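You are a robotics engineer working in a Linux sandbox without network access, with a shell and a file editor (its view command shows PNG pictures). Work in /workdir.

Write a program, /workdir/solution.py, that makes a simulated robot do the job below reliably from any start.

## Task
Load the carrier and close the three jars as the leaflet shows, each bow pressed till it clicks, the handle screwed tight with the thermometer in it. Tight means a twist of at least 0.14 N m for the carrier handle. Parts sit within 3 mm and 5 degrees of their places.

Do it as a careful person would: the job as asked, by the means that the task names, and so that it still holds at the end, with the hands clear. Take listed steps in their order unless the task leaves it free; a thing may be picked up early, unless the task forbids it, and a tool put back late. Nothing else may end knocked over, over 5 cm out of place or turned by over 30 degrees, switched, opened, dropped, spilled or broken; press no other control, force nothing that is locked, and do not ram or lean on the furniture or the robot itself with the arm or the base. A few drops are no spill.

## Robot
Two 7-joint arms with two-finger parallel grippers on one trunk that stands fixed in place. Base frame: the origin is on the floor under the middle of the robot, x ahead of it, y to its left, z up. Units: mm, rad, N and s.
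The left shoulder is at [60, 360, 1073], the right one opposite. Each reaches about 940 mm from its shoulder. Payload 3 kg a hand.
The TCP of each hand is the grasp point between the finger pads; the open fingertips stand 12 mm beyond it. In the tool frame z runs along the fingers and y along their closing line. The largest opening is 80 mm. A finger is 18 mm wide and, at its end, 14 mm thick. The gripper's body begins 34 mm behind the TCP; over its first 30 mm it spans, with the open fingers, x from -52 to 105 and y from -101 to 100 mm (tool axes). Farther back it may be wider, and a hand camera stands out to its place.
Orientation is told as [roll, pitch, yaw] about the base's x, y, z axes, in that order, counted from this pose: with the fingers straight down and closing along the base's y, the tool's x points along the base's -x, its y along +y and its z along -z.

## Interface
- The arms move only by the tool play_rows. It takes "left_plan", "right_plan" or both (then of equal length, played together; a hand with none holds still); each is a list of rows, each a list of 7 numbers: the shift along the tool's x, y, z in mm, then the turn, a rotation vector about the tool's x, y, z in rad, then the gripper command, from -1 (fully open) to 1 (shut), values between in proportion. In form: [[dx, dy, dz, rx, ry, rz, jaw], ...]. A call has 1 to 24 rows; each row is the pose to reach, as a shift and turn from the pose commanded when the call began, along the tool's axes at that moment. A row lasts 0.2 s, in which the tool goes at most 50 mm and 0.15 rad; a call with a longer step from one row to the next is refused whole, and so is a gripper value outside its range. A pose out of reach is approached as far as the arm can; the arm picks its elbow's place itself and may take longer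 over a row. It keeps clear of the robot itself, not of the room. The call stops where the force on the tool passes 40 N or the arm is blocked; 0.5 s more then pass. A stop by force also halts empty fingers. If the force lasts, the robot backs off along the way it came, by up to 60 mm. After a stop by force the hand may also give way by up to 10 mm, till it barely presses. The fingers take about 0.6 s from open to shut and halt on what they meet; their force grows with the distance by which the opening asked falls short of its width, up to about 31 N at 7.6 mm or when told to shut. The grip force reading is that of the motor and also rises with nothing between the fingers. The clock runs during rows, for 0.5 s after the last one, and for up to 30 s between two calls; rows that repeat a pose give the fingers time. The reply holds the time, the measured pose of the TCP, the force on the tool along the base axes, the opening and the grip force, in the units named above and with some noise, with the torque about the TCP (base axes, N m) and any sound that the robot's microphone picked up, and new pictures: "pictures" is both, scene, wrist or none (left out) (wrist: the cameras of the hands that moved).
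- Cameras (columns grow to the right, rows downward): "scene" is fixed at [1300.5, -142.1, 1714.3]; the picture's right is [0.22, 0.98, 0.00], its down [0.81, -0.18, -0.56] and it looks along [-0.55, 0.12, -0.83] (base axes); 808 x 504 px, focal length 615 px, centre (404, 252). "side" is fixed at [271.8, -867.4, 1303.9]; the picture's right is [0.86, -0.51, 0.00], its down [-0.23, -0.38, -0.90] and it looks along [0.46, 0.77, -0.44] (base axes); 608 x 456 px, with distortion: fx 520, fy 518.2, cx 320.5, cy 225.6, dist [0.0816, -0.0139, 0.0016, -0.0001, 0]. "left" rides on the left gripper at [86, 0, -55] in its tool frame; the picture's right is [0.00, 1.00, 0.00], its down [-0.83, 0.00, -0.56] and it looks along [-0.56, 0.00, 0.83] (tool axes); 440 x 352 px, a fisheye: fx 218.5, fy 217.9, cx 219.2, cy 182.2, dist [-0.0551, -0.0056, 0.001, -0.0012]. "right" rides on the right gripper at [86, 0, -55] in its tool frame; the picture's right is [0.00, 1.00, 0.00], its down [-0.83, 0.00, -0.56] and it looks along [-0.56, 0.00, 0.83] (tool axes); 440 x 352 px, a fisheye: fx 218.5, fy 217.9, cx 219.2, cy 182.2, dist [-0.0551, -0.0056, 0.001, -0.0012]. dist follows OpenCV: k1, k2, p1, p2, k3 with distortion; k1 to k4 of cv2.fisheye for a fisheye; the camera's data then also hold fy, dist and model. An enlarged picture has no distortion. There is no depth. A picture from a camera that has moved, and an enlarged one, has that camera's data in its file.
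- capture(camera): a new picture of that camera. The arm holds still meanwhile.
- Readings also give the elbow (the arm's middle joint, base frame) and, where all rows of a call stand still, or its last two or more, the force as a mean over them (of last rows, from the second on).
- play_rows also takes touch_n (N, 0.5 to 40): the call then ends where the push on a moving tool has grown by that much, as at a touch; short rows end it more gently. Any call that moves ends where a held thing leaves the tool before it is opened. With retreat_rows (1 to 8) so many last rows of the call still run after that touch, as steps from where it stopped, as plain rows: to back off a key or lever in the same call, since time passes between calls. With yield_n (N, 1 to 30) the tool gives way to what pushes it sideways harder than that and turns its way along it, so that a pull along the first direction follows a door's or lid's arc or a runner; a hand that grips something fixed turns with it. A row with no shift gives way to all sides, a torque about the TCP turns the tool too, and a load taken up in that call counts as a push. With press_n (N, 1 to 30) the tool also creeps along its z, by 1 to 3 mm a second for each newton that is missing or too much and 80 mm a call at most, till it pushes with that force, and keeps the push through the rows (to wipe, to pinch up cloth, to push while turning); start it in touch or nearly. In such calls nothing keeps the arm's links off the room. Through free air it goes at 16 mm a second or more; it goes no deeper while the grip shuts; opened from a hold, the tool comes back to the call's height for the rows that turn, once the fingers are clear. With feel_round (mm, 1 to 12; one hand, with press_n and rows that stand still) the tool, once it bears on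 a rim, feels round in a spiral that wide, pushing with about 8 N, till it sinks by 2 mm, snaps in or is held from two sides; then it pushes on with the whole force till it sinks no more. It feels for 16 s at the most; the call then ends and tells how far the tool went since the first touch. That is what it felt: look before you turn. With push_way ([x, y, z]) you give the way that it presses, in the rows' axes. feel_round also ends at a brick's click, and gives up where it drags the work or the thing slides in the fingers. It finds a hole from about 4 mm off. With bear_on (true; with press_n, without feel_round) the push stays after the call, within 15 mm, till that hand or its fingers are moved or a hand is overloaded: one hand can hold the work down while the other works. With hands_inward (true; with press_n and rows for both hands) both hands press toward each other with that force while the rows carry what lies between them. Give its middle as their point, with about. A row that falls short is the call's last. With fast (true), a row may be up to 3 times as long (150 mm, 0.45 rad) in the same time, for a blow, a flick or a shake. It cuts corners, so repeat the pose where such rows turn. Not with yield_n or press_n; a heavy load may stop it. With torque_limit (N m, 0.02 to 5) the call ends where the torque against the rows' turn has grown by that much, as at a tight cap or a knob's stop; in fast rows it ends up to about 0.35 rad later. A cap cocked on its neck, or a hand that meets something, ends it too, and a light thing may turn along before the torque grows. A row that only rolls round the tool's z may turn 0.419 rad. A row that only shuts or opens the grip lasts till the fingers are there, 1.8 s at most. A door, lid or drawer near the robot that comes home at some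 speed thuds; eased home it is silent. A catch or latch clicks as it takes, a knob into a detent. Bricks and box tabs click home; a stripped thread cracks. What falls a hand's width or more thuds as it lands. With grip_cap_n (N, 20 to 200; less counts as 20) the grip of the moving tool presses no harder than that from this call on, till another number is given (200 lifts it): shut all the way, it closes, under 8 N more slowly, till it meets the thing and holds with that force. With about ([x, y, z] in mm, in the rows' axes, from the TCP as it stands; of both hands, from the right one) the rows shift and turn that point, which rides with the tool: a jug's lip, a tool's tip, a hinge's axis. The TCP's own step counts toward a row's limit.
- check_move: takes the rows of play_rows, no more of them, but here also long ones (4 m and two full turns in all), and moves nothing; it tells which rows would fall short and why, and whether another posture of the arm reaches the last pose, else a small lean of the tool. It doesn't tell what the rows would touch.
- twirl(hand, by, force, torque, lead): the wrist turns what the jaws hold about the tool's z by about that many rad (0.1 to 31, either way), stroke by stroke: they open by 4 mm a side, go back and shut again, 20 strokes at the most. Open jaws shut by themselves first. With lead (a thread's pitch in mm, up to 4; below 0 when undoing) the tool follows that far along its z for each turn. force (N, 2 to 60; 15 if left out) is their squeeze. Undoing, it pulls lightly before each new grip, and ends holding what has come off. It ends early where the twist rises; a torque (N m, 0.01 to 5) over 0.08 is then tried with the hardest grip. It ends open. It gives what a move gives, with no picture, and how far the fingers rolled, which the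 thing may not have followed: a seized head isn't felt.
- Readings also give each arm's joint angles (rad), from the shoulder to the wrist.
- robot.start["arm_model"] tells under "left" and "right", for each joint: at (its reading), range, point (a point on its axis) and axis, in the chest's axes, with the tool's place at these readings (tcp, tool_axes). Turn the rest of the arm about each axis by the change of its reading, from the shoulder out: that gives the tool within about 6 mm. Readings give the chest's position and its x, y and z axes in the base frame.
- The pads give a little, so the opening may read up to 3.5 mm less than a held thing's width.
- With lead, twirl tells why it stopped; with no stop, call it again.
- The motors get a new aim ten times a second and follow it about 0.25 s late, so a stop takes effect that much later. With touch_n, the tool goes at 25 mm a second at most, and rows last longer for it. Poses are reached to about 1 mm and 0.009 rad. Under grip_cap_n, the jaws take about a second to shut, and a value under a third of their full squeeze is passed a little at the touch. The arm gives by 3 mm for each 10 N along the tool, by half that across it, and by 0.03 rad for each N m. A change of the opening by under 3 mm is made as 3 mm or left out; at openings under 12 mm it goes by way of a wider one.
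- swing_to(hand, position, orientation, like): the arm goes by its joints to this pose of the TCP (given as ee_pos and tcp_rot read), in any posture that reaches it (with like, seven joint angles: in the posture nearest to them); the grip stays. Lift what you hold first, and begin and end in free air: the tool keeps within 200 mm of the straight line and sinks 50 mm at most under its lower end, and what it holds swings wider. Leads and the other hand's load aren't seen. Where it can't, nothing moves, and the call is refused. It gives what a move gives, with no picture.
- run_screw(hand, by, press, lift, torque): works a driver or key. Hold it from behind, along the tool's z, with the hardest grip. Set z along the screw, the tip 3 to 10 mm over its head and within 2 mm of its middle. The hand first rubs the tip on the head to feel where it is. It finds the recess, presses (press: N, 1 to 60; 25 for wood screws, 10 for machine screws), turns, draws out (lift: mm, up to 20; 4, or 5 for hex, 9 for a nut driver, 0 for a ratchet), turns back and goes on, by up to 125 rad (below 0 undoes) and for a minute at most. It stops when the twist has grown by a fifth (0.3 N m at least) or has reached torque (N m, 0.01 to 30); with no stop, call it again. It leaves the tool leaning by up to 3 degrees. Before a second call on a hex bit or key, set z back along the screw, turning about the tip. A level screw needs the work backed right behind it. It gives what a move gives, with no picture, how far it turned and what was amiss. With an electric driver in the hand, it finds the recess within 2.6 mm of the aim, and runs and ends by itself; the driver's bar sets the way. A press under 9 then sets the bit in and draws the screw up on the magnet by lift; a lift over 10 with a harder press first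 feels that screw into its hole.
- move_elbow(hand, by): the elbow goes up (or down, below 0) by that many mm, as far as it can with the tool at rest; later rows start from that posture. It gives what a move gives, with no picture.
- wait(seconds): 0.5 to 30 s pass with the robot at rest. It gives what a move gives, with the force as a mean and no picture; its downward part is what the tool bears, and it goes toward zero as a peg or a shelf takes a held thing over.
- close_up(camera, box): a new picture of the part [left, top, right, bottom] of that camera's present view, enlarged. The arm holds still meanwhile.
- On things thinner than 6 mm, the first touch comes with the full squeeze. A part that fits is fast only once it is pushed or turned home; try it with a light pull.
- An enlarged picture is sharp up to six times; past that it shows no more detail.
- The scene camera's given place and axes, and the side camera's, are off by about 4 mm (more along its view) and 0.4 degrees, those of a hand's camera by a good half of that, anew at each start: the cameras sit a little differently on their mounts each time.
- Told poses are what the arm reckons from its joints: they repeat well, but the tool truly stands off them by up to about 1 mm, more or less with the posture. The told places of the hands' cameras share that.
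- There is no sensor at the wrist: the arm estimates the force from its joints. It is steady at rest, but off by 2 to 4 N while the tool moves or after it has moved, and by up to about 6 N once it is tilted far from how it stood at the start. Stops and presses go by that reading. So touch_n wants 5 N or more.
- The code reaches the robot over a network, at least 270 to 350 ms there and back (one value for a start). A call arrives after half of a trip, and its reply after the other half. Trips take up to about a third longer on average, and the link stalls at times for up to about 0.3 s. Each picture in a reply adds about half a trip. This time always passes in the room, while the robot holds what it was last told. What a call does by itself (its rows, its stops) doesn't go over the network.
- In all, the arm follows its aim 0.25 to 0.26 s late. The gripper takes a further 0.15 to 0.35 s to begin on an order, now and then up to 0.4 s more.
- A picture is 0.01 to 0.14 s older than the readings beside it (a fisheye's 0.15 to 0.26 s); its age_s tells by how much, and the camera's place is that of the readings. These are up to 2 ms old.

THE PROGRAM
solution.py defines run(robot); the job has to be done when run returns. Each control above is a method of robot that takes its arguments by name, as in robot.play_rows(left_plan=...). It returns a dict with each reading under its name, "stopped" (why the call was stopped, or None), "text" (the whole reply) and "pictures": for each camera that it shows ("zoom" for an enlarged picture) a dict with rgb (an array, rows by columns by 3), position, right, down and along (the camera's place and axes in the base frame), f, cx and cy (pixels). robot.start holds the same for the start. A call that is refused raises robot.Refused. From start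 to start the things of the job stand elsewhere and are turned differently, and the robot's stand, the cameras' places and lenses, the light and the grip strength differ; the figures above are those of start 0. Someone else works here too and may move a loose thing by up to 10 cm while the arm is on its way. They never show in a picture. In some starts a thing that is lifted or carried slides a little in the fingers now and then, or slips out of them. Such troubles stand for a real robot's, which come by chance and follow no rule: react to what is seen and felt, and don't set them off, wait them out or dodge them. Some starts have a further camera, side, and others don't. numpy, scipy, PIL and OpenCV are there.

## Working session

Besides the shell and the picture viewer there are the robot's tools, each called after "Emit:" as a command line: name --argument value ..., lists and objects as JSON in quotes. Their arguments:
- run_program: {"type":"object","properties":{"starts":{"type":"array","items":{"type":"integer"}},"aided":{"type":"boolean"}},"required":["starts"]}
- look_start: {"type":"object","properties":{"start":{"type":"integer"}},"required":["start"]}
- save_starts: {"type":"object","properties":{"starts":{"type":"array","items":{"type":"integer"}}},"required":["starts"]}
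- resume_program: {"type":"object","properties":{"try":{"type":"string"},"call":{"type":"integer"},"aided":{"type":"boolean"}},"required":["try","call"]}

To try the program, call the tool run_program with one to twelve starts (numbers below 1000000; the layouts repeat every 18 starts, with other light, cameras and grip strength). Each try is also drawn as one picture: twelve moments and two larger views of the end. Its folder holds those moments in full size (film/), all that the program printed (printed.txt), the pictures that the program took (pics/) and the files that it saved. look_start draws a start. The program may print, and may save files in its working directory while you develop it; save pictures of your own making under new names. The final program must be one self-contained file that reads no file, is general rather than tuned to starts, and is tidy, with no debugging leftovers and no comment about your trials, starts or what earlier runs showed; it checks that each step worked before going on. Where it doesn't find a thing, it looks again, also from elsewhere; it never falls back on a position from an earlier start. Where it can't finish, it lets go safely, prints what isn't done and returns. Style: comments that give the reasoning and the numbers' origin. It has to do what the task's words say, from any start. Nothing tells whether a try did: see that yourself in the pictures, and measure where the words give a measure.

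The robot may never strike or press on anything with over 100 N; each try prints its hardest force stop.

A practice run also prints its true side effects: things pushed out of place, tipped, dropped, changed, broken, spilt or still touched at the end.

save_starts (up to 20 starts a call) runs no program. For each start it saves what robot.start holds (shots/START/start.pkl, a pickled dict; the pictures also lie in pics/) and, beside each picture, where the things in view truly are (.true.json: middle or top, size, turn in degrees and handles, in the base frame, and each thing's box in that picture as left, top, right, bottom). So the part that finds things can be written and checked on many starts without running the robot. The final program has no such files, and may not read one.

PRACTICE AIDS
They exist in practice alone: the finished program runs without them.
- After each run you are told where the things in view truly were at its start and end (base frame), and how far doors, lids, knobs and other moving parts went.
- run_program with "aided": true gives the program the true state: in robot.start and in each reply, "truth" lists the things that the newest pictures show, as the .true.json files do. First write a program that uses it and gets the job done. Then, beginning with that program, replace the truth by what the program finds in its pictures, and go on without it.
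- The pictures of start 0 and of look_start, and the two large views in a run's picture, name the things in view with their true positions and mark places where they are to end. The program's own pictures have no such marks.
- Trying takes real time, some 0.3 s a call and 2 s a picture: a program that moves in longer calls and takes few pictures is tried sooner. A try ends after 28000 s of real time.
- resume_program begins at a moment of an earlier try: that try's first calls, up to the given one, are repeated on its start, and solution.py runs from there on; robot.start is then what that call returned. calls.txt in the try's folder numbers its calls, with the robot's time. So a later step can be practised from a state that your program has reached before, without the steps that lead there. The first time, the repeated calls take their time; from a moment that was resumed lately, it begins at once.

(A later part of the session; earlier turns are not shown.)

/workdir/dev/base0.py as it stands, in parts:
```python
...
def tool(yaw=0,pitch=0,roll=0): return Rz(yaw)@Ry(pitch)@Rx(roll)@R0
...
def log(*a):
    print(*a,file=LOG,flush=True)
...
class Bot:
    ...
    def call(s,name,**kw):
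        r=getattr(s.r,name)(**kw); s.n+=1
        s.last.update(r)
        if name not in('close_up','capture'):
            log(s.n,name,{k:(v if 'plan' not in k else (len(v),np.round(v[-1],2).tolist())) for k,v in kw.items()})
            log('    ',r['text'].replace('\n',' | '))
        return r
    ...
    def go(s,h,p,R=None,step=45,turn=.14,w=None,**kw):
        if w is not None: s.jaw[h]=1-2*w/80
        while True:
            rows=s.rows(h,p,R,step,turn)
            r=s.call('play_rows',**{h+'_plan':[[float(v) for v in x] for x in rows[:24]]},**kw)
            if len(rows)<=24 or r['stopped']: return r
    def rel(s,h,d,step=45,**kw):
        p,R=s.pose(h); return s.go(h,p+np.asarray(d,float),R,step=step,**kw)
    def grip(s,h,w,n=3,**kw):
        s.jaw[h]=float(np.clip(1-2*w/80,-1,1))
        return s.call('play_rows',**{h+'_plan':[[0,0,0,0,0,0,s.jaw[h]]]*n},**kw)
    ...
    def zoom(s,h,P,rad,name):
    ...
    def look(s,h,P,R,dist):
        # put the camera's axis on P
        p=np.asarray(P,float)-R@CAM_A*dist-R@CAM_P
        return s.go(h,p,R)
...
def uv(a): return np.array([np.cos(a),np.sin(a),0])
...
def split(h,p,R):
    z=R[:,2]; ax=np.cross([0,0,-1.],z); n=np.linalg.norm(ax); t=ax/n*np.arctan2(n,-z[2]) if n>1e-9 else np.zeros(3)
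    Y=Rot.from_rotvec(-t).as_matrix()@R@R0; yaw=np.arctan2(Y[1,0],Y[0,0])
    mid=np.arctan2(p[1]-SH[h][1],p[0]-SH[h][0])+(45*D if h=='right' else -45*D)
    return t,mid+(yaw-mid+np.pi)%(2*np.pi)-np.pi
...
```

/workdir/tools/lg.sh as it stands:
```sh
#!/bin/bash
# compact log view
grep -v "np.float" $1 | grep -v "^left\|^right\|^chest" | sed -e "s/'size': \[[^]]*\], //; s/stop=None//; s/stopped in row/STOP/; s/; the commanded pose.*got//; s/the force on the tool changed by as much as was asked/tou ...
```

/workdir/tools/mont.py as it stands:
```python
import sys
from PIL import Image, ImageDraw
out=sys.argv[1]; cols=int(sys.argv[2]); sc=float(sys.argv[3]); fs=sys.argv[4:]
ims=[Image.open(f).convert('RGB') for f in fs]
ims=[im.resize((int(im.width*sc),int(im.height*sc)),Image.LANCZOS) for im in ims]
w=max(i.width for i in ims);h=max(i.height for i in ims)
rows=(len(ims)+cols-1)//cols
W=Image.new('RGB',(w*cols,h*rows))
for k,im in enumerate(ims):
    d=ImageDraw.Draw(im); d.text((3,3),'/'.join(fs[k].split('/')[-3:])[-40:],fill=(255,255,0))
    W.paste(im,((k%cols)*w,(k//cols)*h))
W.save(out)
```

View /tmp/a.png

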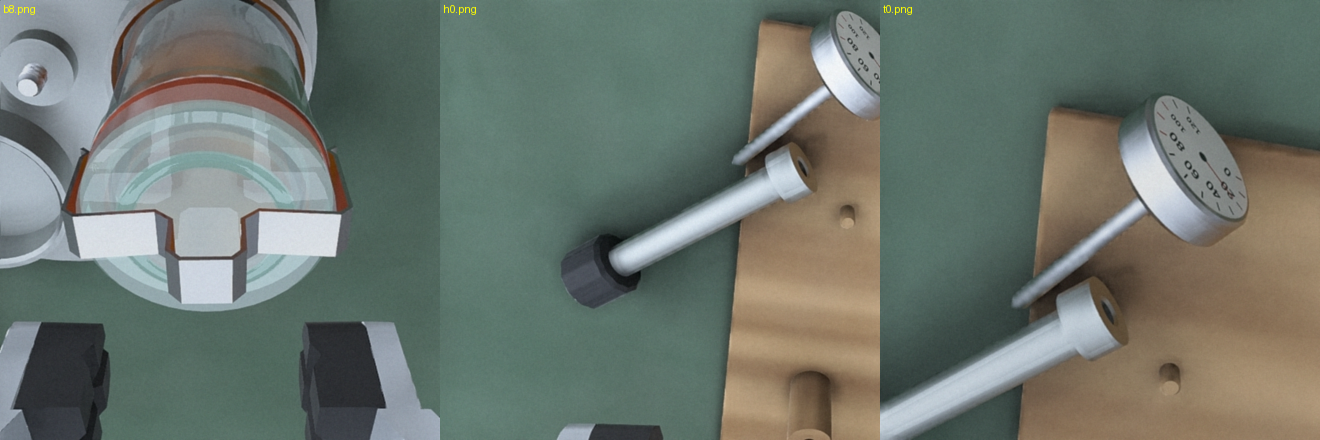

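```bash
cd /workdir/runs/010_start14; python3 ../../tools/mont.py /tmp/a.png 4 .8 h0.png h1.png h2.png h3.png h4.png h5.png h6.png k2.png; cd /workdir; cat > dev/e9.py <<'EOF'
def run(robot):
    b=Bot(robot); L,R='left','right'
    S=np.array([623,-92,763.])
    # hold the carrier by the wall of a cup (only for this measurement)
    cup=S+58*uv((4+210)*D); d=uv(-115*D)
    Q=cup+d*31; Rr=tool(-25*D+0,0,0); Rr=Rot.from_rotvec(np.cross([0,0,1],d)*0).as_matrix()@Rr
    b.go(R,[560,-260,900],tool(-25*D,0,0),w=20)
    b.go(R,Q+[0,0,40],Rot.from_rotvec(uv(-25*D)*(25*D)).as_matrix()@Rr); 
    b.go(R,Q+[0,0,3],None,step=10,touch_n=8); b.grip(R,0,1); b.zoom('scene',S,140,'s0')
    b.grip(L,0,1)
    for i in range(40):
        r=b.call('play_rows',left_plan=[[0,0,0,0,0,.06,1]]*3); t=b.tr('handle',S,L); c=b.tr('carrier',S,L)
        log('TQ',i,r['left_torque'],r['left_tcp_rot'][2],t['yaw'],c['yaw'],[l for l in r['text'].split('\n') if 'heard' in l])
        if 'heard' in r['text'] or r['stopped'] or abs(r['left_torque'][2])>1.5: break
EOF
cat dev/base0.py dev/e9.py > solution.py; sed -n 213,219p runs/010_start14/calls.txt
```

```text
213 322.1 s close_up
214 376.4 s twirl
215 376.8 s capture
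216 377.2 s capture
217 377.8 s close_up
218 403.9 s twirl
219 404.3 s capture
```

View /tmp/a.png

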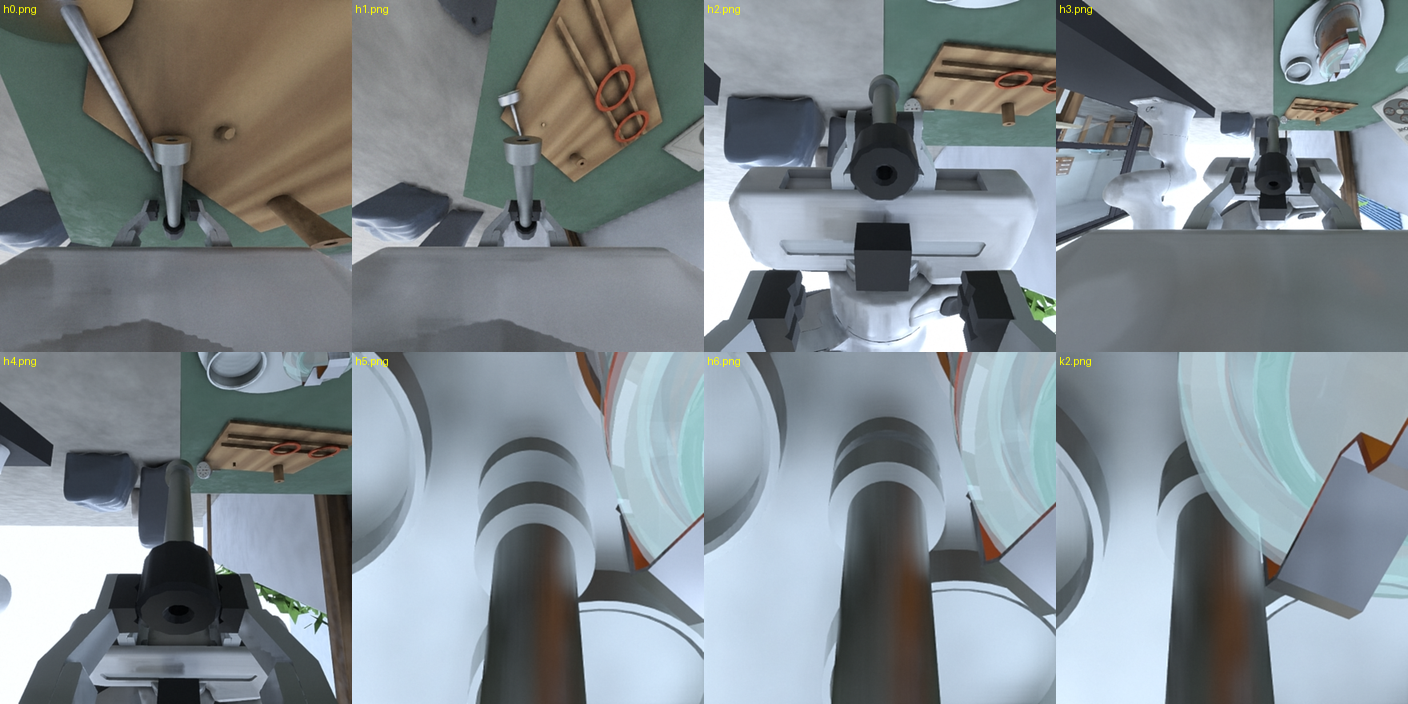

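Emit:
resume_program --try "010_start14" --call 217 --aided true

```text
start 14: the program ran to its end; ended at 433 s after 61 calls; force stops 1, the hardest at 61 N; side effects: sk handle is still touched; picture: runs/011_start14/film.png
truly, at the start (base frame, mm): jar carrier middle [628.0, -94.0, 751.0], turned 7.0 degrees; small jar of apricots middle [585.0, 262.0, 778.0], turned -133.0 degrees; rubber ring middle [646.0, -320.0, 758.0], turned -100.0 degrees; glass lid middle [653.0, 62.0, 746.0], turned -6.0 degrees; small jar of apricots middle [860.0, 271.0, 778.0], turned -24.0 degrees; rubber ring middle [735.0, -335.0, 758.0], turned -100.0 degrees; glass lid middle [842.0, -103.0, 746.0], turned 64.0 degrees; small jar of apricots middle [676.0, 203.0, 778.0], turned 90.0 degrees; rubber ring middle [823.0, -350.0, 758.0], turned -100.0 degrees; glass lid middle [838.0, 154.0, 746.0], turned -83.0 degrees; dial thermometer middle [604.0, -461.0, 760.0], turned -141.0 degrees; spring bow middle [583.0, 389.0, 746.0], turned -171.0 degrees; spring bow middle [699.0, 278.0, 746.0], turned 9.0 degrees; spring bow middle [759.0, 146.0, 746.0], turned 61.0 degrees; carrier handle middle [660.0, -515.0, 757.0], turned 30.0 degrees; draining board middle [726.0, -389.0, 765.0], turned -100.0 degrees
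truly, at the end (base frame, mm): jar carrier middle [627.0, -79.0, 752.0], turned 0.0 degrees; small jar of apricots middle [626.0, -22.0, 783.0], turned -140.0 degrees; rubber ring middle [626.0, -22.0, 814.0], turned -108.0 degrees; glass lid middle [625.0, -22.0, 822.0], turned -11.0 degrees; small jar of apricots middle [860.0, 271.0, 778.0], turned -24.0 degrees; rubber ring middle [735.0, -335.0, 758.0], turned -100.0 degrees; glass lid middle [842.0, -103.0, 746.0], turned 64.0 degrees; small jar of apricots middle [676.0, 203.0, 778.0], turned 90.0 degrees; rubber ring middle [823.0, -350.0, 758.0], turned -100.0 degrees; glass lid middle [838.0, 154.0, 746.0], turned -83.0 degrees; dial thermometer middle [604.0, -461.0, 760.0], turned -141.0 degrees; spring bow middle [626.0, -22.0, 824.0], turned -89.0 degrees; spring bow middle [699.0, 278.0, 746.0], turned 9.0 degrees; spring bow middle [759.0, 146.0, 746.0], turned 61.0 degrees; carrier handle middle [627.0, -79.0, 818.0], turned -120.0 degrees; draining board middle [726.0, -389.0, 765.0], turned -100.0 degrees
```

```bash
cd /workdir/runs/011_start14; ../../tools/lg.sh log.txt 300 | head -6; grep "^TQ" log.txt; grep stop=stop log.txt | cut -c1-300
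```

```text
2 play_ t=380.3 p=[560.7, -260.2, 899.3] rot=[-0.002, 0.0, -0.442] F=[-1.7, -0.7, -0.9] T=[0.01, -0.2, 0.17] w=20.1 g=0.0 
3 play_ t=382.7 p=[570.0, -157.8, 808.6] rot=[0.528, 0.056, -0.487] F=[-1.0, -2.0, 1.8] T=[0.22, -0.09, 0.16] w=20.1 g=0.0 stop=STOP 4 (right hand): the force on the tool passed its limit at 61 N (the readings are from after the stop) (hand on the other arm); the commanded pose is now the measured o
4 play_ t=385.3 p=[561.9, -155.0, 766.0] rot=[0.515, 0.045, -0.483] F=[0.6, -1.2, 1.5] T=[0.18, 0.0, 0.19] w=20.1 g=0.2 stops so far: 1, the hardest at 61 N
5 play_ t=387.1 p=[561.4, -156.1, 768.0] rot=[0.516, 0.044, -0.48] F=[-1.5, -2.8, 4.0] T=[0.24, -0.08, 0.21] w=0.0 g=29.0 stop=STOP 1 (right hand): the held thing left the tool; the commanded pose is now the measured one stops so far: 1, the hardest at 61 N | stopped in row 1 (right hand): the held 
7 play_ t=389.5 p=[625.3, -79.2, 876.4] rot=[0.016, 0.019, -2.757] F=[-0.7, -1.1, 0.2] T=[0.08, 0.03, -0.05] w=31.5 g=37.2 stops so far: 1, the hardest at 61 N
8 play_ t=390.9 p=[625.3, -79.3, 876.4] rot=[0.014, 0.02, -2.814] F=[-0.4, -1.0, 0.2] T=[0.0, -0.15, -0.02] w=31.5 g=38.0 stops so far: 1, the hardest at 61 N
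TQ 0 [0.0, -0.15, -0.02] -2.814 -66.0 6.0 []
TQ 1 [0.04, -0.17, 0.08] -2.876 -70.0 6.0 []
TQ 2 [0.04, -0.14, 0.12] -2.934 -73.0 6.0 []
TQ 3 [-0.05, -0.03, 0.09] -2.998 -76.0 6.0 []
TQ 4 [0.05, -0.32, 0.17] -3.053 -79.0 6.0 []
TQ 5 [0.07, -0.09, 0.17] -3.116 -83.0 6.0 []
TQ 6 [0.19, -0.18, 0.04] 3.107 -86.0 6.0 []
TQ 7 [-0.02, -0.13, 0.16] 3.042 -90.0 6.0 []
TQ 8 [-0.11, -0.21, -0.02] 2.984 -93.0 6.0 []
TQ 9 [-0.26, -0.13, 0.07] 2.929 -96.0 6.0 []
TQ 10 [0.13, -0.13, 0.03] 2.871 -100.0 6.0 []
TQ 11 [-0.01, -0.15, 0.22] 2.805 -104.0 6.0 []
TQ 12 [0.11, -0.01, 0.24] 2.756 -106.0 6.0 []
TQ 13 [0.13, 0.16, 0.55] 2.702 -109.0 6.0 []
TQ 14 [0.39, 0.04, 0.92] 2.653 -112.0 5.0 []
TQ 15 [0.0, 0.24, 1.21] 2.606 -114.0 5.0 []
TQ 16 [0.31, 0.43, 1.28] 2.548 -117.0 3.0 []
TQ 17 [0.23, 0.42, 1.7] 2.501 -120.0 0.0 []
     t=382.7 p=[570.0, -157.8, 808.6] rot=[0.528, 0.056, -0.487] F=[-1.0, -2.0, 1.8] T=[0.22, -0.09, 0.16] w=20.1 g=0.0 stop=stopped in row 4 (right hand): the force on the tool passed its limit at 61 N (the readings are from after the stop) (hand on the other arm); the commanded pose is now the mea
     t=387.1 p=[561.4, -156.1, 768.0] rot=[0.516, 0.044, -0.48] F=[-1.5, -2.8, 4.0] T=[0.24, -0.08, 0.21] w=0.0 g=29.0 stop=stopped in row 1 (right hand): the held thing left the tool; the commanded pose is now the measured one stops so far: 1, the hardest at 61 N | stopped in row 1 (right hand): th
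```

```bash
cd /workdir; cat > dev/e10.py <<'EOF'
def run(robot):
    b=Bot(robot); L,R='left','right'
    def views(h,P,rad,name,lst):
        P=np.array(P,float)
        for i,(yaw,pitch,d) in enumerate(lst):
            b.look(h,P,tool(yaw*D,pitch*D),d); b.zoom(h,P,rad,f'{name}{i}')
    C=[746,38,755]
    b.go(R,[500,-400,1000],tool())
    views(L,C,100,'carL',[(-25,0,260),(-100,0,260),(50,0,260),(-25,20,260),(-25,-25,300),(-25,0,190)])
    views(L,[581,15,790],50,'jar',[(-30,0,200),(-100,0,200),(-30,34,200),(-30,-25,220),(-90,-45,220)])
    views(L,[578,105,748],36,'lid',[(-30,0,190),(-100,0,190),(-100,34,190),(-90,-25,220),(-90,-42,260)])
    r=b.call('check_move',left_plan=[[0,0,-100,0,0,0,1],[-600,0,-100,0,0,0,1],[0,0,-100,0,0,3,1]]); log(r['text'],list(r))
    b.go(L,[500,400,1000],tool())
    views(R,C,100,'carR',[(25,0,260),(100,0,290),(-30,0,290),(25,-25,300)])
    views(R,[839,-387,758],75,'han',[(0,0,220),(70,0,220),(-60,0,220),(0,15,220)])
    views(R,[651,-419,752],55,'the',[(0,0,200),(70,0,200),(-70,0,200),(0,34,200),(160,0,200)])
    views(R,[718,-258,755],190,'boa',[(0,0,380),(70,0,380)])
    b.go(R,[500,-100,950],tool(0)); b.go(L,[500,300,950],tool(-90*D,-55*D)); b.zoom(L,[520,-100,1040],150,'hand0')
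    b.go(R,[500,-100,950],tool(90*D)); b.zoom(L,[500,-100,1040],150,'hand1')
    b.go(L,[500,400,1000],tool()); b.go(R,[500,-400,1000],tool())
    # slide the carrier: cups at 180, 300, 60 degrees
    G=np.array([746-58,38+31,763.]); Rr=tool(0)
    b.go(L,G+[0,0,120],Rr,w=20); b.go(L,G+[0,0,2],Rr,step=20,touch_n=8); b.grip(L,0,1)
    b.rel(L,[60,0,0],step=8); b.rel(L,[0,40,0],step=8); b.rel(L,[0,0,3]); b.call('wait',seconds=1); b.rel(L,[0,0,-3]); b.grip(L,20,3); b.rel(L,[0,0,120])
EOF
cat dev/base0.py dev/e10.py > solution.py
```

```text
(no output)
```

Emit:
run_program --starts '[3]' --aided true

```text
start 3: the program crashed; ended at 54 s after 34 calls; force stops 0; side effects: none; picture: runs/012_start3/film.png
truly, at the start (base frame, mm): jar carrier middle [746.0, 38.0, 751.0], turned 90.0 degrees; small jar of apricots middle [581.0, 15.0, 778.0], turned -28.0 degrees; rubber ring middle [630.0, -200.0, 758.0], turned -92.0 degrees; glass lid middle [578.0, 105.0, 746.0], turned -174.0 degrees; small jar of apricots middle [950.0, 321.0, 778.0], turned -126.0 degrees; rubber ring middle [720.0, -203.0, 758.0], turned -92.0 degrees; glass lid middle [743.0, 311.0, 746.0], turned -83.0 degrees; small jar of apricots middle [833.0, 250.0, 778.0], turned -88.0 degrees; rubber ring middle [810.0, -206.0, 758.0], turned -92.0 degrees; glass lid middle [798.0, 411.0, 746.0], turned -133.0 degrees; dial thermometer middle [651.0, -419.0, 752.0], turned 161.0 degrees; spring bow middle [724.0, 201.0, 746.0], turned -165.0 degrees; spring bow middle [637.0, 420.0, 746.0], turned 177.0 degrees; spring bow middle [620.0, 203.0, 746.0], turned 38.0 degrees; carrier handle middle [839.0, -387.0, 758.0], turned -152.0 degrees; draining board middle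 [718.0, -258.0, 765.0], turned -92.0 degrees
truly, at the end (base frame, mm): jar carrier middle [746.0, 38.0, 751.0], turned 90.0 degrees; small jar of apricots middle [581.0, 15.0, 778.0], turned -28.0 degrees; rubber ring middle [630.0, -200.0, 758.0], turned -92.0 degrees; glass lid middle [578.0, 105.0, 746.0], turned -174.0 degrees; small jar of apricots middle [950.0, 321.0, 778.0], turned -126.0 degrees; rubber ring middle [720.0, -203.0, 758.0], turned -92.0 degrees; glass lid middle [743.0, 311.0, 746.0], turned -83.0 degrees; small jar of apricots middle [833.0, 250.0, 778.0], turned -88.0 degrees; rubber ring middle [810.0, -206.0, 758.0], turned -92.0 degrees; glass lid middle [798.0, 411.0, 746.0], turned -133.0 degrees; dial thermometer middle [651.0, -419.0, 752.0], turned 161.0 degrees; spring bow middle [724.0, 201.0, 746.0], turned -165.0 degrees; spring bow middle [637.0, 420.0, 746.0], turned 177.0 degrees; spring bow middle [620.0, 203.0, 746.0], turned 38.0 degrees; carrier handle middle [839.0, -387.0, 758.0], turned -152.0 degrees; draining board middle [718.0, -258.0, 765.0], turned -92.0 degrees
Traceback (most recent call last):
  File "solution.py", line 160, in run
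    r=b.call('check_move',left_plan=[[0,0,-100,0,0,0,1],[-600,0,-100,0,0,0,1],[0,0,-100,0,0,3,1]]); log(r['text'],list(r))
  File "solution.py", line 81, in _call
    for h in hs: log('    ',short(r,h))
                            ~~~~~^^^^^
  File "solution.py", line 72, in short
    return f"t={r['time']} p={r[h+'_ee_pos']} rot={r[h+'_tcp_rot']} F={r[h+'_wrist_force']} T={r[h+'_torque']} w={r[h+'_gripper_width']} g={r[h+'_grip_force']} stop={r['stopped']} "+' | '.join(l for l in r['text'].split('\n') if not l.startswith(('left_','right_','time','chest','left joints','right joints')))
                ~^^^^^^^^
KeyError: 'time'
```

```bash
cd /workdir && ls && ls dev tools runs && cat dev/base0.py && cat dev/e10.py
```

```text
dev
pics
runs
shots
solution.py
start0
tools
dev:
base0.py
e1.py
e10.py
e2.py
e3.py
e4.py
e5.py
e6.py
e7.py
e8.py
e9.py

runs:
002_start2
003_start0
004_start14
005_start14
006_start14
007_start14
008_start14
009_start14
010_start14
011_start14
012_start3

tools:
lg.sh
mont.py
ov.py
import numpy as np, cv2, json, pickle
from scipy.spatial.transform import Rotation as Rot
R0=np.diag([-1.,1.,-1.])
def rpy2R(r): return Rot.from_euler('xyz',r).as_matrix()@R0
def R2rpy(R): return Rot.from_matrix(R@R0).as_euler('xyz')
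def Rz(a): return Rot.from_rotvec([0,0,a]).as_matrix()
def Ry(a): return Rot.from_rotvec([0,a,0]).as_matrix()
def Rx(a): return Rot.from_rotvec([a,0,0]).as_matrix()
def tool(yaw=0,pitch=0,roll=0): return Rz(yaw)@Ry(pitch)@Rx(roll)@R0
D=np.pi/180
LOG=open('log.txt','w')
def log(*a):
    print(*a,file=LOG,flush=True)
CAM_P=np.array([86.,0,-55]); CAM_A=np.array([-0.5636,0,0.8261])
class Bot:
    def __init__(s,robot):
        s.r=robot; s.last=dict(robot.start); s.truth={}
        s.jaw={h:1-2*min(80,s.last[h+'_gripper_width'])/80 for h in('left','right')}
        s.n=0
    def call(s,name,**kw):
        r=getattr(s.r,name)(**kw); s.n+=1
        s.last.update(r)
        if name not in('close_up','capture'):
            log(s.n,name,{k:(v if 'plan' not in k else (len(v),np.round(v[-1],2).tolist())) for k,v in kw.items()})
            log('    ',r['text'].replace('\n',' | '))
        return r
    def pose(s,h): return np.array(s.last[h+'_ee_pos'],float),rpy2R(s.last[h+'_tcp_rot'])
    def rows(s,h,p,R,step=45,turn=.14,jaw=None,hold=0):
        p0,Rc=s.pose(h)
        if R is None:R=Rc
        d=Rc.T@(np.asarray(p,float)-p0); w=Rot.from_matrix(Rc.T@R).as_rotvec()
        n=max(1,int(np.ceil(max(np.linalg.norm(d)/step,np.linalg.norm(w)/turn))))
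        j=s.jaw[h] if jaw is None else jaw
        return [[*(d*k/n),*(w*k/n),j] for k in range(1,n+1)]
    def go(s,h,p,R=None,step=45,turn=.14,w=None,**kw):
        if w is not None: s.jaw[h]=1-2*w/80
        while True:
            rows=s.rows(h,p,R,step,turn)
            r=s.call('play_rows',**{h+'_plan':[[float(v) for v in x] for x in rows[:24]]},**kw)
            if len(rows)<=24 or r['stopped']: return r
    def rel(s,h,d,step=45,**kw):
        p,R=s.pose(h); return s.go(h,p+np.asarray(d,float),R,step=step,**kw)
    def grip(s,h,w,n=3,**kw):
        s.jaw[h]=float(np.clip(1-2*w/80,-1,1))
        return s.call('play_rows',**{h+'_plan':[[0,0,0,0,0,0,s.jaw[h]]]*n},**kw)
    def save(s,pic,name):
        cv2.imwrite(name+'.png',pic['rgb'][:,:,::-1])
        json.dump({k:(v.tolist() if hasattr(v,'tolist') else v) for k,v in pic.items() if k!='rgb'},open(name+'.json','w'))
    def cam(s,h):
        p,R=s.pose(h); a=R@CAM_A; r=R@np.array([0,1.,0]); d=np.cross(a,r)
        return p+R@CAM_P,r,d,a
    def px(s,c,P):
        k=s.cams[c] if hasattr(s,'cams') else None
    def zoom(s,h,P,rad,name):
        P=np.asarray(P,float)
        if h in('left','right'):
            c,r,d,a=s.cam(h); v=P-c; x,y,z=v@r,v@d,v@a
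            th=np.arctan2(np.hypot(x,y),z); td=th*(1-.0551*th**2-.0056*th**4); q=max(np.hypot(x,y),1e-9)
            u,w=219.2+218.5*td*x/q,182.2+217.9*td*y/q; m=218.5*rad/np.linalg.norm(v); W,H=440,352
        else:
            k=s.cams[h]; v=P-k['position']; x,y,z=v@k['right'],v@k['down'],v@k['along']
            u,w=k['cx']+k['f']*x/z,k['cy']+k['f']*y/z; m=k['f']*rad/z; H,W=k['shape']
        box=[max(0,u-m),max(0,w-m),min(W,u+m),min(H,w+m)]
        rr=s.call('close_up',camera=h,box=[int(round(b)) for b in box])
        pic=rr['pictures']['zoom']; s.save(pic,name); log(name,box,rr['text']); return pic
    def look(s,h,P,R,dist):
        # put the camera's axis on P
        p=np.asarray(P,float)-R@CAM_A*dist-R@CAM_P
        return s.go(h,p,R)
def things(r,name): return [t for t in r['truth'] if t['name']==name] if isinstance(r['truth'],list) else r['truth']
def short(r,h):
    return f"t={r['time']} p={r[h+'_ee_pos']} rot={r[h+'_tcp_rot']} F={r[h+'_wrist_force']} T={r[h+'_torque']} w={r[h+'_gripper_width']} g={r[h+'_grip_force']} stop={r['stopped']} "+' | '.join(l for l in r['text'].split('\n') if not l.startswith(('left_','right_','time','chest','left joints','right joints')))
def _call(s,name,**kw):
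    r=getattr(s.r,name)(**kw); s.n+=1
    s.last.update(r)
    for c,p in r.get('pictures',{}).items():
        if c in('scene','side'): s.cams[c]=dict(p,shape=p['rgb'].shape[:2])
    if name not in('close_up','capture'):
        hs=[h for h in('left','right') if h+'_plan' in kw or kw.get('hand')==h] or ['left','right']
        log(s.n,name,{k:(v if 'plan' not in k else (len(v),np.round(v[-1],2).tolist())) for k,v in kw.items()})
        for h in hs: log('    ',short(r,h))
    return r
Bot.call=_call
def _init(s,robot):
    s.r=robot; s.last=dict(robot.start)
    s.jaw={h:float(np.clip(1-2*min(80,s.last[h+'_gripper_width'])/80,-1,1)) for h in('left','right')}
    s.n=0; s.cams={c:dict(p,shape=p['rgb'].shape[:2]) for c,p in robot.start.get('pictures',{}).items() if c in('scene','side')}
Bot.__init__=_init
def _fine(s,h,p,R=None,tol=.3,**kw):
    r=s.go(h,p,R,**kw)
    return r
Bot.fine=_fine
def _tr(s,name,near,cam='scene'):
    r=s.call('capture',camera=cam)
    if cam in s.cams or cam=='scene': s.cams[cam]=dict(r['pictures'][cam],shape=r['pictures'][cam]['rgb'].shape[:2])
    L=[t for t in r['truth'] if name in t['name']]
    if not L: log('TRUTH none',name); return None
    t=min(L,key=lambda t:np.linalg.norm(np.array(t['centre'][:2])-near[:2])); log('TRUTH',t); return t
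Bot.tr=_tr
def _fine(s,h,p,R,tol=.3,n=4,**kw):
    r=s.go(h,p,R,**kw)
    for i in range(n):
        q,Q=s.pose(h)
        if r['stopped'] or (np.linalg.norm(q-p)<tol and Rot.from_matrix(Q.T@R).magnitude()<.005): break
        r=s.go(h,p,R)
    return r
Bot.fine=_fine
def axes(x=None,y=None,z=None):
    if x is None: x=np.cross(y,z)
    if y is None: y=np.cross(z,x)
    return np.stack([x,y,z],1).astype(float)
def uv(a): return np.array([np.cos(a),np.sin(a),0])
import time
SH={'left':np.array([60,360,1073.]),'right':np.array([60,-360,1073.])}
def split(h,p,R):
    z=R[:,2]; ax=np.cross([0,0,-1.],z); n=np.linalg.norm(ax); t=ax/n*np.arctan2(n,-z[2]) if n>1e-9 else np.zeros(3)
    Y=Rot.from_rotvec(-t).as_matrix()@R@R0; yaw=np.arctan2(Y[1,0],Y[0,0])
    mid=np.arctan2(p[1]-SH[h][1],p[0]-SH[h][0])+(45*D if h=='right' else -45*D)
    return t,mid+(yaw-mid+np.pi)%(2*np.pi)-np.pi
def join(t,yaw): return Rot.from_rotvec(t).as_matrix()@Rz(yaw)@R0
def _cmd(s,h):
    if not hasattr(s,'c'): s.c={}
    if h not in s.c: s.c[h]=s.pose(h)
    return s.c[h]
Bot.cmd=_cmd
def _go(s,h,p,R=None,step=45,turn=.14,w=None,**kw):
    if w is not None: s.jaw[h]=1-2*w/80
    p=np.asarray(p,float); p0,Ra=s.cmd(h)
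    if R is None: R=Ra
    t0,y0=split(h,p0,Ra); t1,y1=split(h,p,R)
    n=max(1,int(np.ceil(max(np.linalg.norm(p-p0)/step,(abs(y1-y0)+np.linalg.norm(t1-t0))/turn))))
    way=[(p0+(p-p0)*k/n,join(t0+(t1-t0)*k/n,y0+(y1-y0)*k/n)) for k in range(1,n+1)]
    while way:
        part,way=way[:20],way[20:]; pc,Rc=s.cmd(h)
        rows=[[float(v) for v in (*(Rc.T@(q-pc)),*Rot.from_matrix(Rc.T@Q).as_rotvec(),s.jaw[h])] for q,Q in part]
        r=s.call('play_rows',**{h+'_plan':rows},**kw)
        if r['stopped'] or 'out of reach' in r['text'] or 'press_n' in kw: s.c[h]=s.pose(h); return r
        s.c[h]=part[-1]
    return r
Bot.go=_go
Bot.fine=lambda s,h,p,R,**kw: s.go(h,p,R,**kw)
def _rel(s,h,d,step=45,**kw):
    p,R=s.cmd(h); return s.go(h,p+np.asarray(d,float),R,step=step,**kw)
Bot.rel=_rel
def _init2(s,robot):
    _init(s,robot)
    if 'scene' not in s.cams: s.call('capture',camera='scene')
Bot.__init__=_init2
def run(robot):
    b=Bot(robot); L,R='left','right'
    def views(h,P,rad,name,lst):
        P=np.array(P,float)
        for i,(yaw,pitch,d) in enumerate(lst):
            b.look(h,P,tool(yaw*D,pitch*D),d); b.zoom(h,P,rad,f'{name}{i}')
    C=[746,38,755]
    b.go(R,[500,-400,1000],tool())
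    views(L,C,100,'carL',[(-25,0,260),(-100,0,260),(50,0,260),(-25,20,260),(-25,-25,300),(-25,0,190)])
    views(L,[581,15,790],50,'jar',[(-30,0,200),(-100,0,200),(-30,34,200),(-30,-25,220),(-90,-45,220)])
    views(L,[578,105,748],36,'lid',[(-30,0,190),(-100,0,190),(-100,34,190),(-90,-25,220),(-90,-42,260)])
    r=b.call('check_move',left_plan=[[0,0,-100,0,0,0,1],[-600,0,-100,0,0,0,1],[0,0,-100,0,0,3,1]]); log(r['text'],list(r))
    b.go(L,[500,400,1000],tool())
    views(R,C,100,'carR',[(25,0,260),(100,0,290),(-30,0,290),(25,-25,300)])
    views(R,[839,-387,758],75,'han',[(0,0,220),(70,0,220),(-60,0,220),(0,15,220)])
    views(R,[651,-419,752],55,'the',[(0,0,200),(70,0,200),(-70,0,200),(0,34,200),(160,0,200)])
    views(R,[718,-258,755],190,'boa',[(0,0,380),(70,0,380)])
    b.go(R,[500,-100,950],tool(0)); b.go(L,[500,300,950],tool(-90*D,-55*D)); b.zoom(L,[520,-100,1040],150,'hand0')
    b.go(R,[500,-100,950],tool(90*D)); b.zoom(L,[500,-100,1040],150,'hand1')
    b.go(L,[500,400,1000],tool()); b.go(R,[500,-400,1000],tool())
    # slide the carrier: cups at 180, 300, 60 degrees
    G=np.array([746-58,38+31,763.]); Rr=tool(0)
    b.go(L,G+[0,0,120],Rr,w=20); b.go(L,G+[0,0,2],Rr,step=20,touch_n=8); b.grip(L,0,1)
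    b.rel(L,[60,0,0],step=8); b.rel(L,[0,40,0],step=8); b.rel(L,[0,0,3]); b.call('wait',seconds=1); b.rel(L,[0,0,-3]); b.grip(L,20,3); b.rel(L,[0,0,120])
```

```bash
cd /workdir && cat tools/ov.py tools/mont.py tools/lg.sh; ls runs/012_start3; cat runs/012_start3/calls.txt | tail -8; cat shots/3/pics/*scene*.true.json | head -c 5000
```

```text
import numpy as np, cv2, json
def load(n):
    k=json.load(open(n+'.json')); k={a:(np.array(b) if isinstance(b,list) else b) for a,b in k.items()}
    k['rgb']=cv2.imread(n+'.png')[:,:,::-1].copy(); return k
def proj(k,P):
    v=np.asarray(P,float)-k['position']; z=v@k['along']
    return np.stack([k['cx']+k['f']*(v@k['right'])/z,k['cy']+k['f']*(v@k['down'])/z],-1)
def ray(k,u,v): return k['along']+k['right']*(u-k['cx'])/k['f']+k['down']*(v-k['cy'])/k['f']
def back(k,u,v,z):
    d=ray(k,u,v); return k['position']+d*(z-k['position'][2])/d[2]
def circ(c,r,z,n=90):
    a=np.linspace(0,2*np.pi,n); return np.stack([c[0]+r*np.cos(a),c[1]+r*np.sin(a),z+0*a],-1)
def draw(k,curves,S=2):
    im=cv2.resize(k['rgb'][:,:,::-1],None,fx=S,fy=S,interpolation=cv2.INTER_CUBIC).copy()
    for c in curves:
        for p in proj(k,c)*S: cv2.circle(im,(int(p[0]*8),int(p[1]*8)),8,(255,0,0),-1,cv2.LINE_AA,3)
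    return im
import sys
from PIL import Image, ImageDraw
out=sys.argv[1]; cols=int(sys.argv[2]); sc=float(sys.argv[3]); fs=sys.argv[4:]
ims=[Image.open(f).convert('RGB') for f in fs]
ims=[im.resize((int(im.width*sc),int(im.height*sc)),Image.LANCZOS) for im in ims]
w=max(i.width for i in ims);h=max(i.height for i in ims)
rows=(len(ims)+cols-1)//cols
W=Image.new('RGB',(w*cols,h*rows))
for k,im in enumerate(ims):
    d=ImageDraw.Draw(im); d.text((3,3),'/'.join(fs[k].split('/')[-3:])[-40:],fill=(255,255,0))
    W.paste(im,((k%cols)*w,(k//cols)*h))
W.save(out)
#!/bin/bash
# compact log view
grep -v "np.float" $1 | grep -v "^left\|^right\|^chest" | sed -e "s/'size': \[[^]]*\], //; s/stop=None//; s/stopped in row/STOP/; s/; the commanded pose.*got//; s/the force on the tool changed by as much as was asked/touch/" | awk '/^[0-9]+ /{printf "%s %s ", $1, substr($2,1,5); next}{print}' | sed -e 's/  */ /g' | cut -c1-${2:-220}
calls.txt
carL0.json
carL0.png
carL1.json
carL1.png
carL2.json
carL2.png
carL3.json
carL3.png
carL4.json
carL4.png
carL5.json
carL5.png
film
film.png
jar0.json
jar0.png
jar1.json
jar1.png
jar2.json
jar2.png
jar3.json
jar3.png
jar4.json
jar4.png
lid0.json
lid0.png
lid1.json
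lid1.png
lid2.json
lid2.png
lid3.json
lid3.png
lid4.json
lid4.png
log.txt
pics
printed.txt
solution.py
27 46.1 s close_up
28 48.2 s play_rows
29 48.5 s close_up
30 51.3 s play_rows
31 51.6 s close_up
32 53.4 s play_rows
33 53.7 s close_up
34 54.3 s check_move
{"time_s": 0.0, "things": [{"name": "jar carrier", "centre": [746.0, 38.0, 751.0], "size": [184.0, 184.0, 23.0], "yaw": 90.0, "tilt": 0, "foot_top_z": [740.0, 763.0], "box": [409, 240, 491, 307]}, {"name": "small jar of apricots", "centre": [581.0, 15.0, 778.0], "size": [58.0, 58.0, 76.0], "yaw": -28.0, "tilt": 0, "foot_top_z": [740.0, 816.0], "box": [386, 204, 412, 239]}, {"name": "rubber ring", "centre": [630.0, -200.0, 758.0], "size": [58.0, 58.0, 3.0], "yaw": -92.0, "tilt": 0, "foot_top_z": [757.0, 760.0], "box": [318, 273, 345, 296]}, {"name": "glass lid", "centre": [578.0, 105.0, 746.0], "size": [57.0, 57.0, 13.0], "yaw": -174.0, "tilt": 0, "foot_top_z": [740.0, 753.0], "box": [417, 204, 440, 224]}, {"name": "small jar of apricots", "centre": [950.0, 321.0, 778.0], "size": [58.0, 58.0, 76.0], "yaw": -126.0, "tilt": 0, "foot_top_z": [740.0, 816.0], "box": [592, 244, 629, 282]}, {"name": "rubber ring", "centre": [720.0, -203.0, 758.0], "size": [58.0, 58.0, 3.0], "yaw": -92.0, "tilt": 0, "foot_top_z": [757.0, 760.0], "box": [339, 302, 367, 327]}, {"name": "glass lid", "centre": [743.0, 311.0, 746.0], "size": [57.0, 57.0, 13.0], "yaw": -83.0, "tilt": 0, "foot_top_z": [740.0, 753.0], "box": [523, 208, 548, 228]}, {"name": "small jar of apricots", "centre": [833.0, 250.0, 778.0], "size": [58.0, 58.0, 76.0], "yaw": -88.0, "tilt": 0, "foot_top_z": [740.0, 816.0], "box": [532, 225, 565, 263]}, {"name": "rubber ring", "centre": [810.0, -206.0, 758.0], "size": [58.0, 58.0, 3.0], "yaw": -92.0, "tilt": 0, "foot_top_z": [757.0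, 760.0], "box": [361, 334, 390, 361]}, {"name": "glass lid", "centre": [798.0, 411.0, 746.0], "size": [57.0, 57.0, 13.0], "yaw": -133.0, "tilt": 0, "foot_top_z": [740.0, 753.0], "box": [568, 203, 592, 222]}, {"name": "dial thermometer", "centre": [651.0, -419.0, 752.0], "size": [42.0, 42.0, 83.0], "yaw": 161.0, "tilt": 75, "foot_top_z": [718.0, 787.0], "box": [223, 329, 267, 356]}, {"name": "spring bow", "centre": [724.0, 201.0, 746.0], "size": [64.0, 12.0, 39.0], "yaw": -165.0, "tilt": 90, "foot_top_z": [740.0, 752.0], "box": [481, 224, 509, 245]}, {"name": "spring bow", "centre": [637.0, 420.0, 746.0], "size": [64.0, 12.0, 39.0], "yaw": 177.0, "tilt": 90, "foot_top_z": [740.0, 752.0], "box": [522, 167, 546, 186]}, {"name": "spring bow", "centre": [620.0, 203.0, 746.0], "size": [64.0, 12.0, 39.0], "yaw": 38.0, "tilt": 90, "foot_top_z": [740.0, 752.0], "box": [457, 198, 483, 214]}, {"name": "carrier handle", "centre": [839.0, -387.0, 758.0], "size": [32.0, 30.0, 130.0], "yaw": -152.0, "tilt": 84, "foot_top_z": [736.0, 781.0], "box": [276, 376, 327, 450]}, {"name": "draining board", "centre": [718.0, -258.0, 765.0], "size": [220.0, 280.0, 50.0], "yaw": -92.0, "tilt": 0, "foot_top_z": [740.0, 790.0], "box": [253, 262, 413, 417]}]}
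```

View /workdir/start0/pics/000_scene.png

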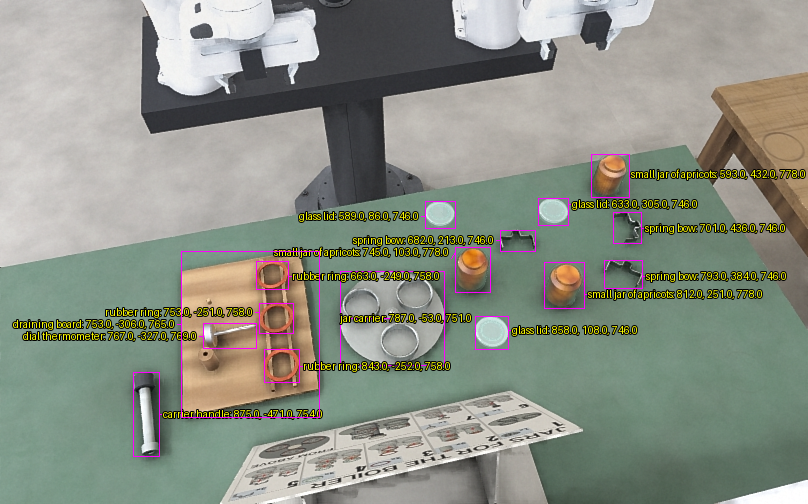

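```bash
cd /workdir && python tools/mont.py /tmp/m.png 4 0.8 runs/012_start3/carL[0-5].png runs/012_start3/jar[0-4].png runs/012_start3/lid[0-4].png
```

```text
(no output)
```

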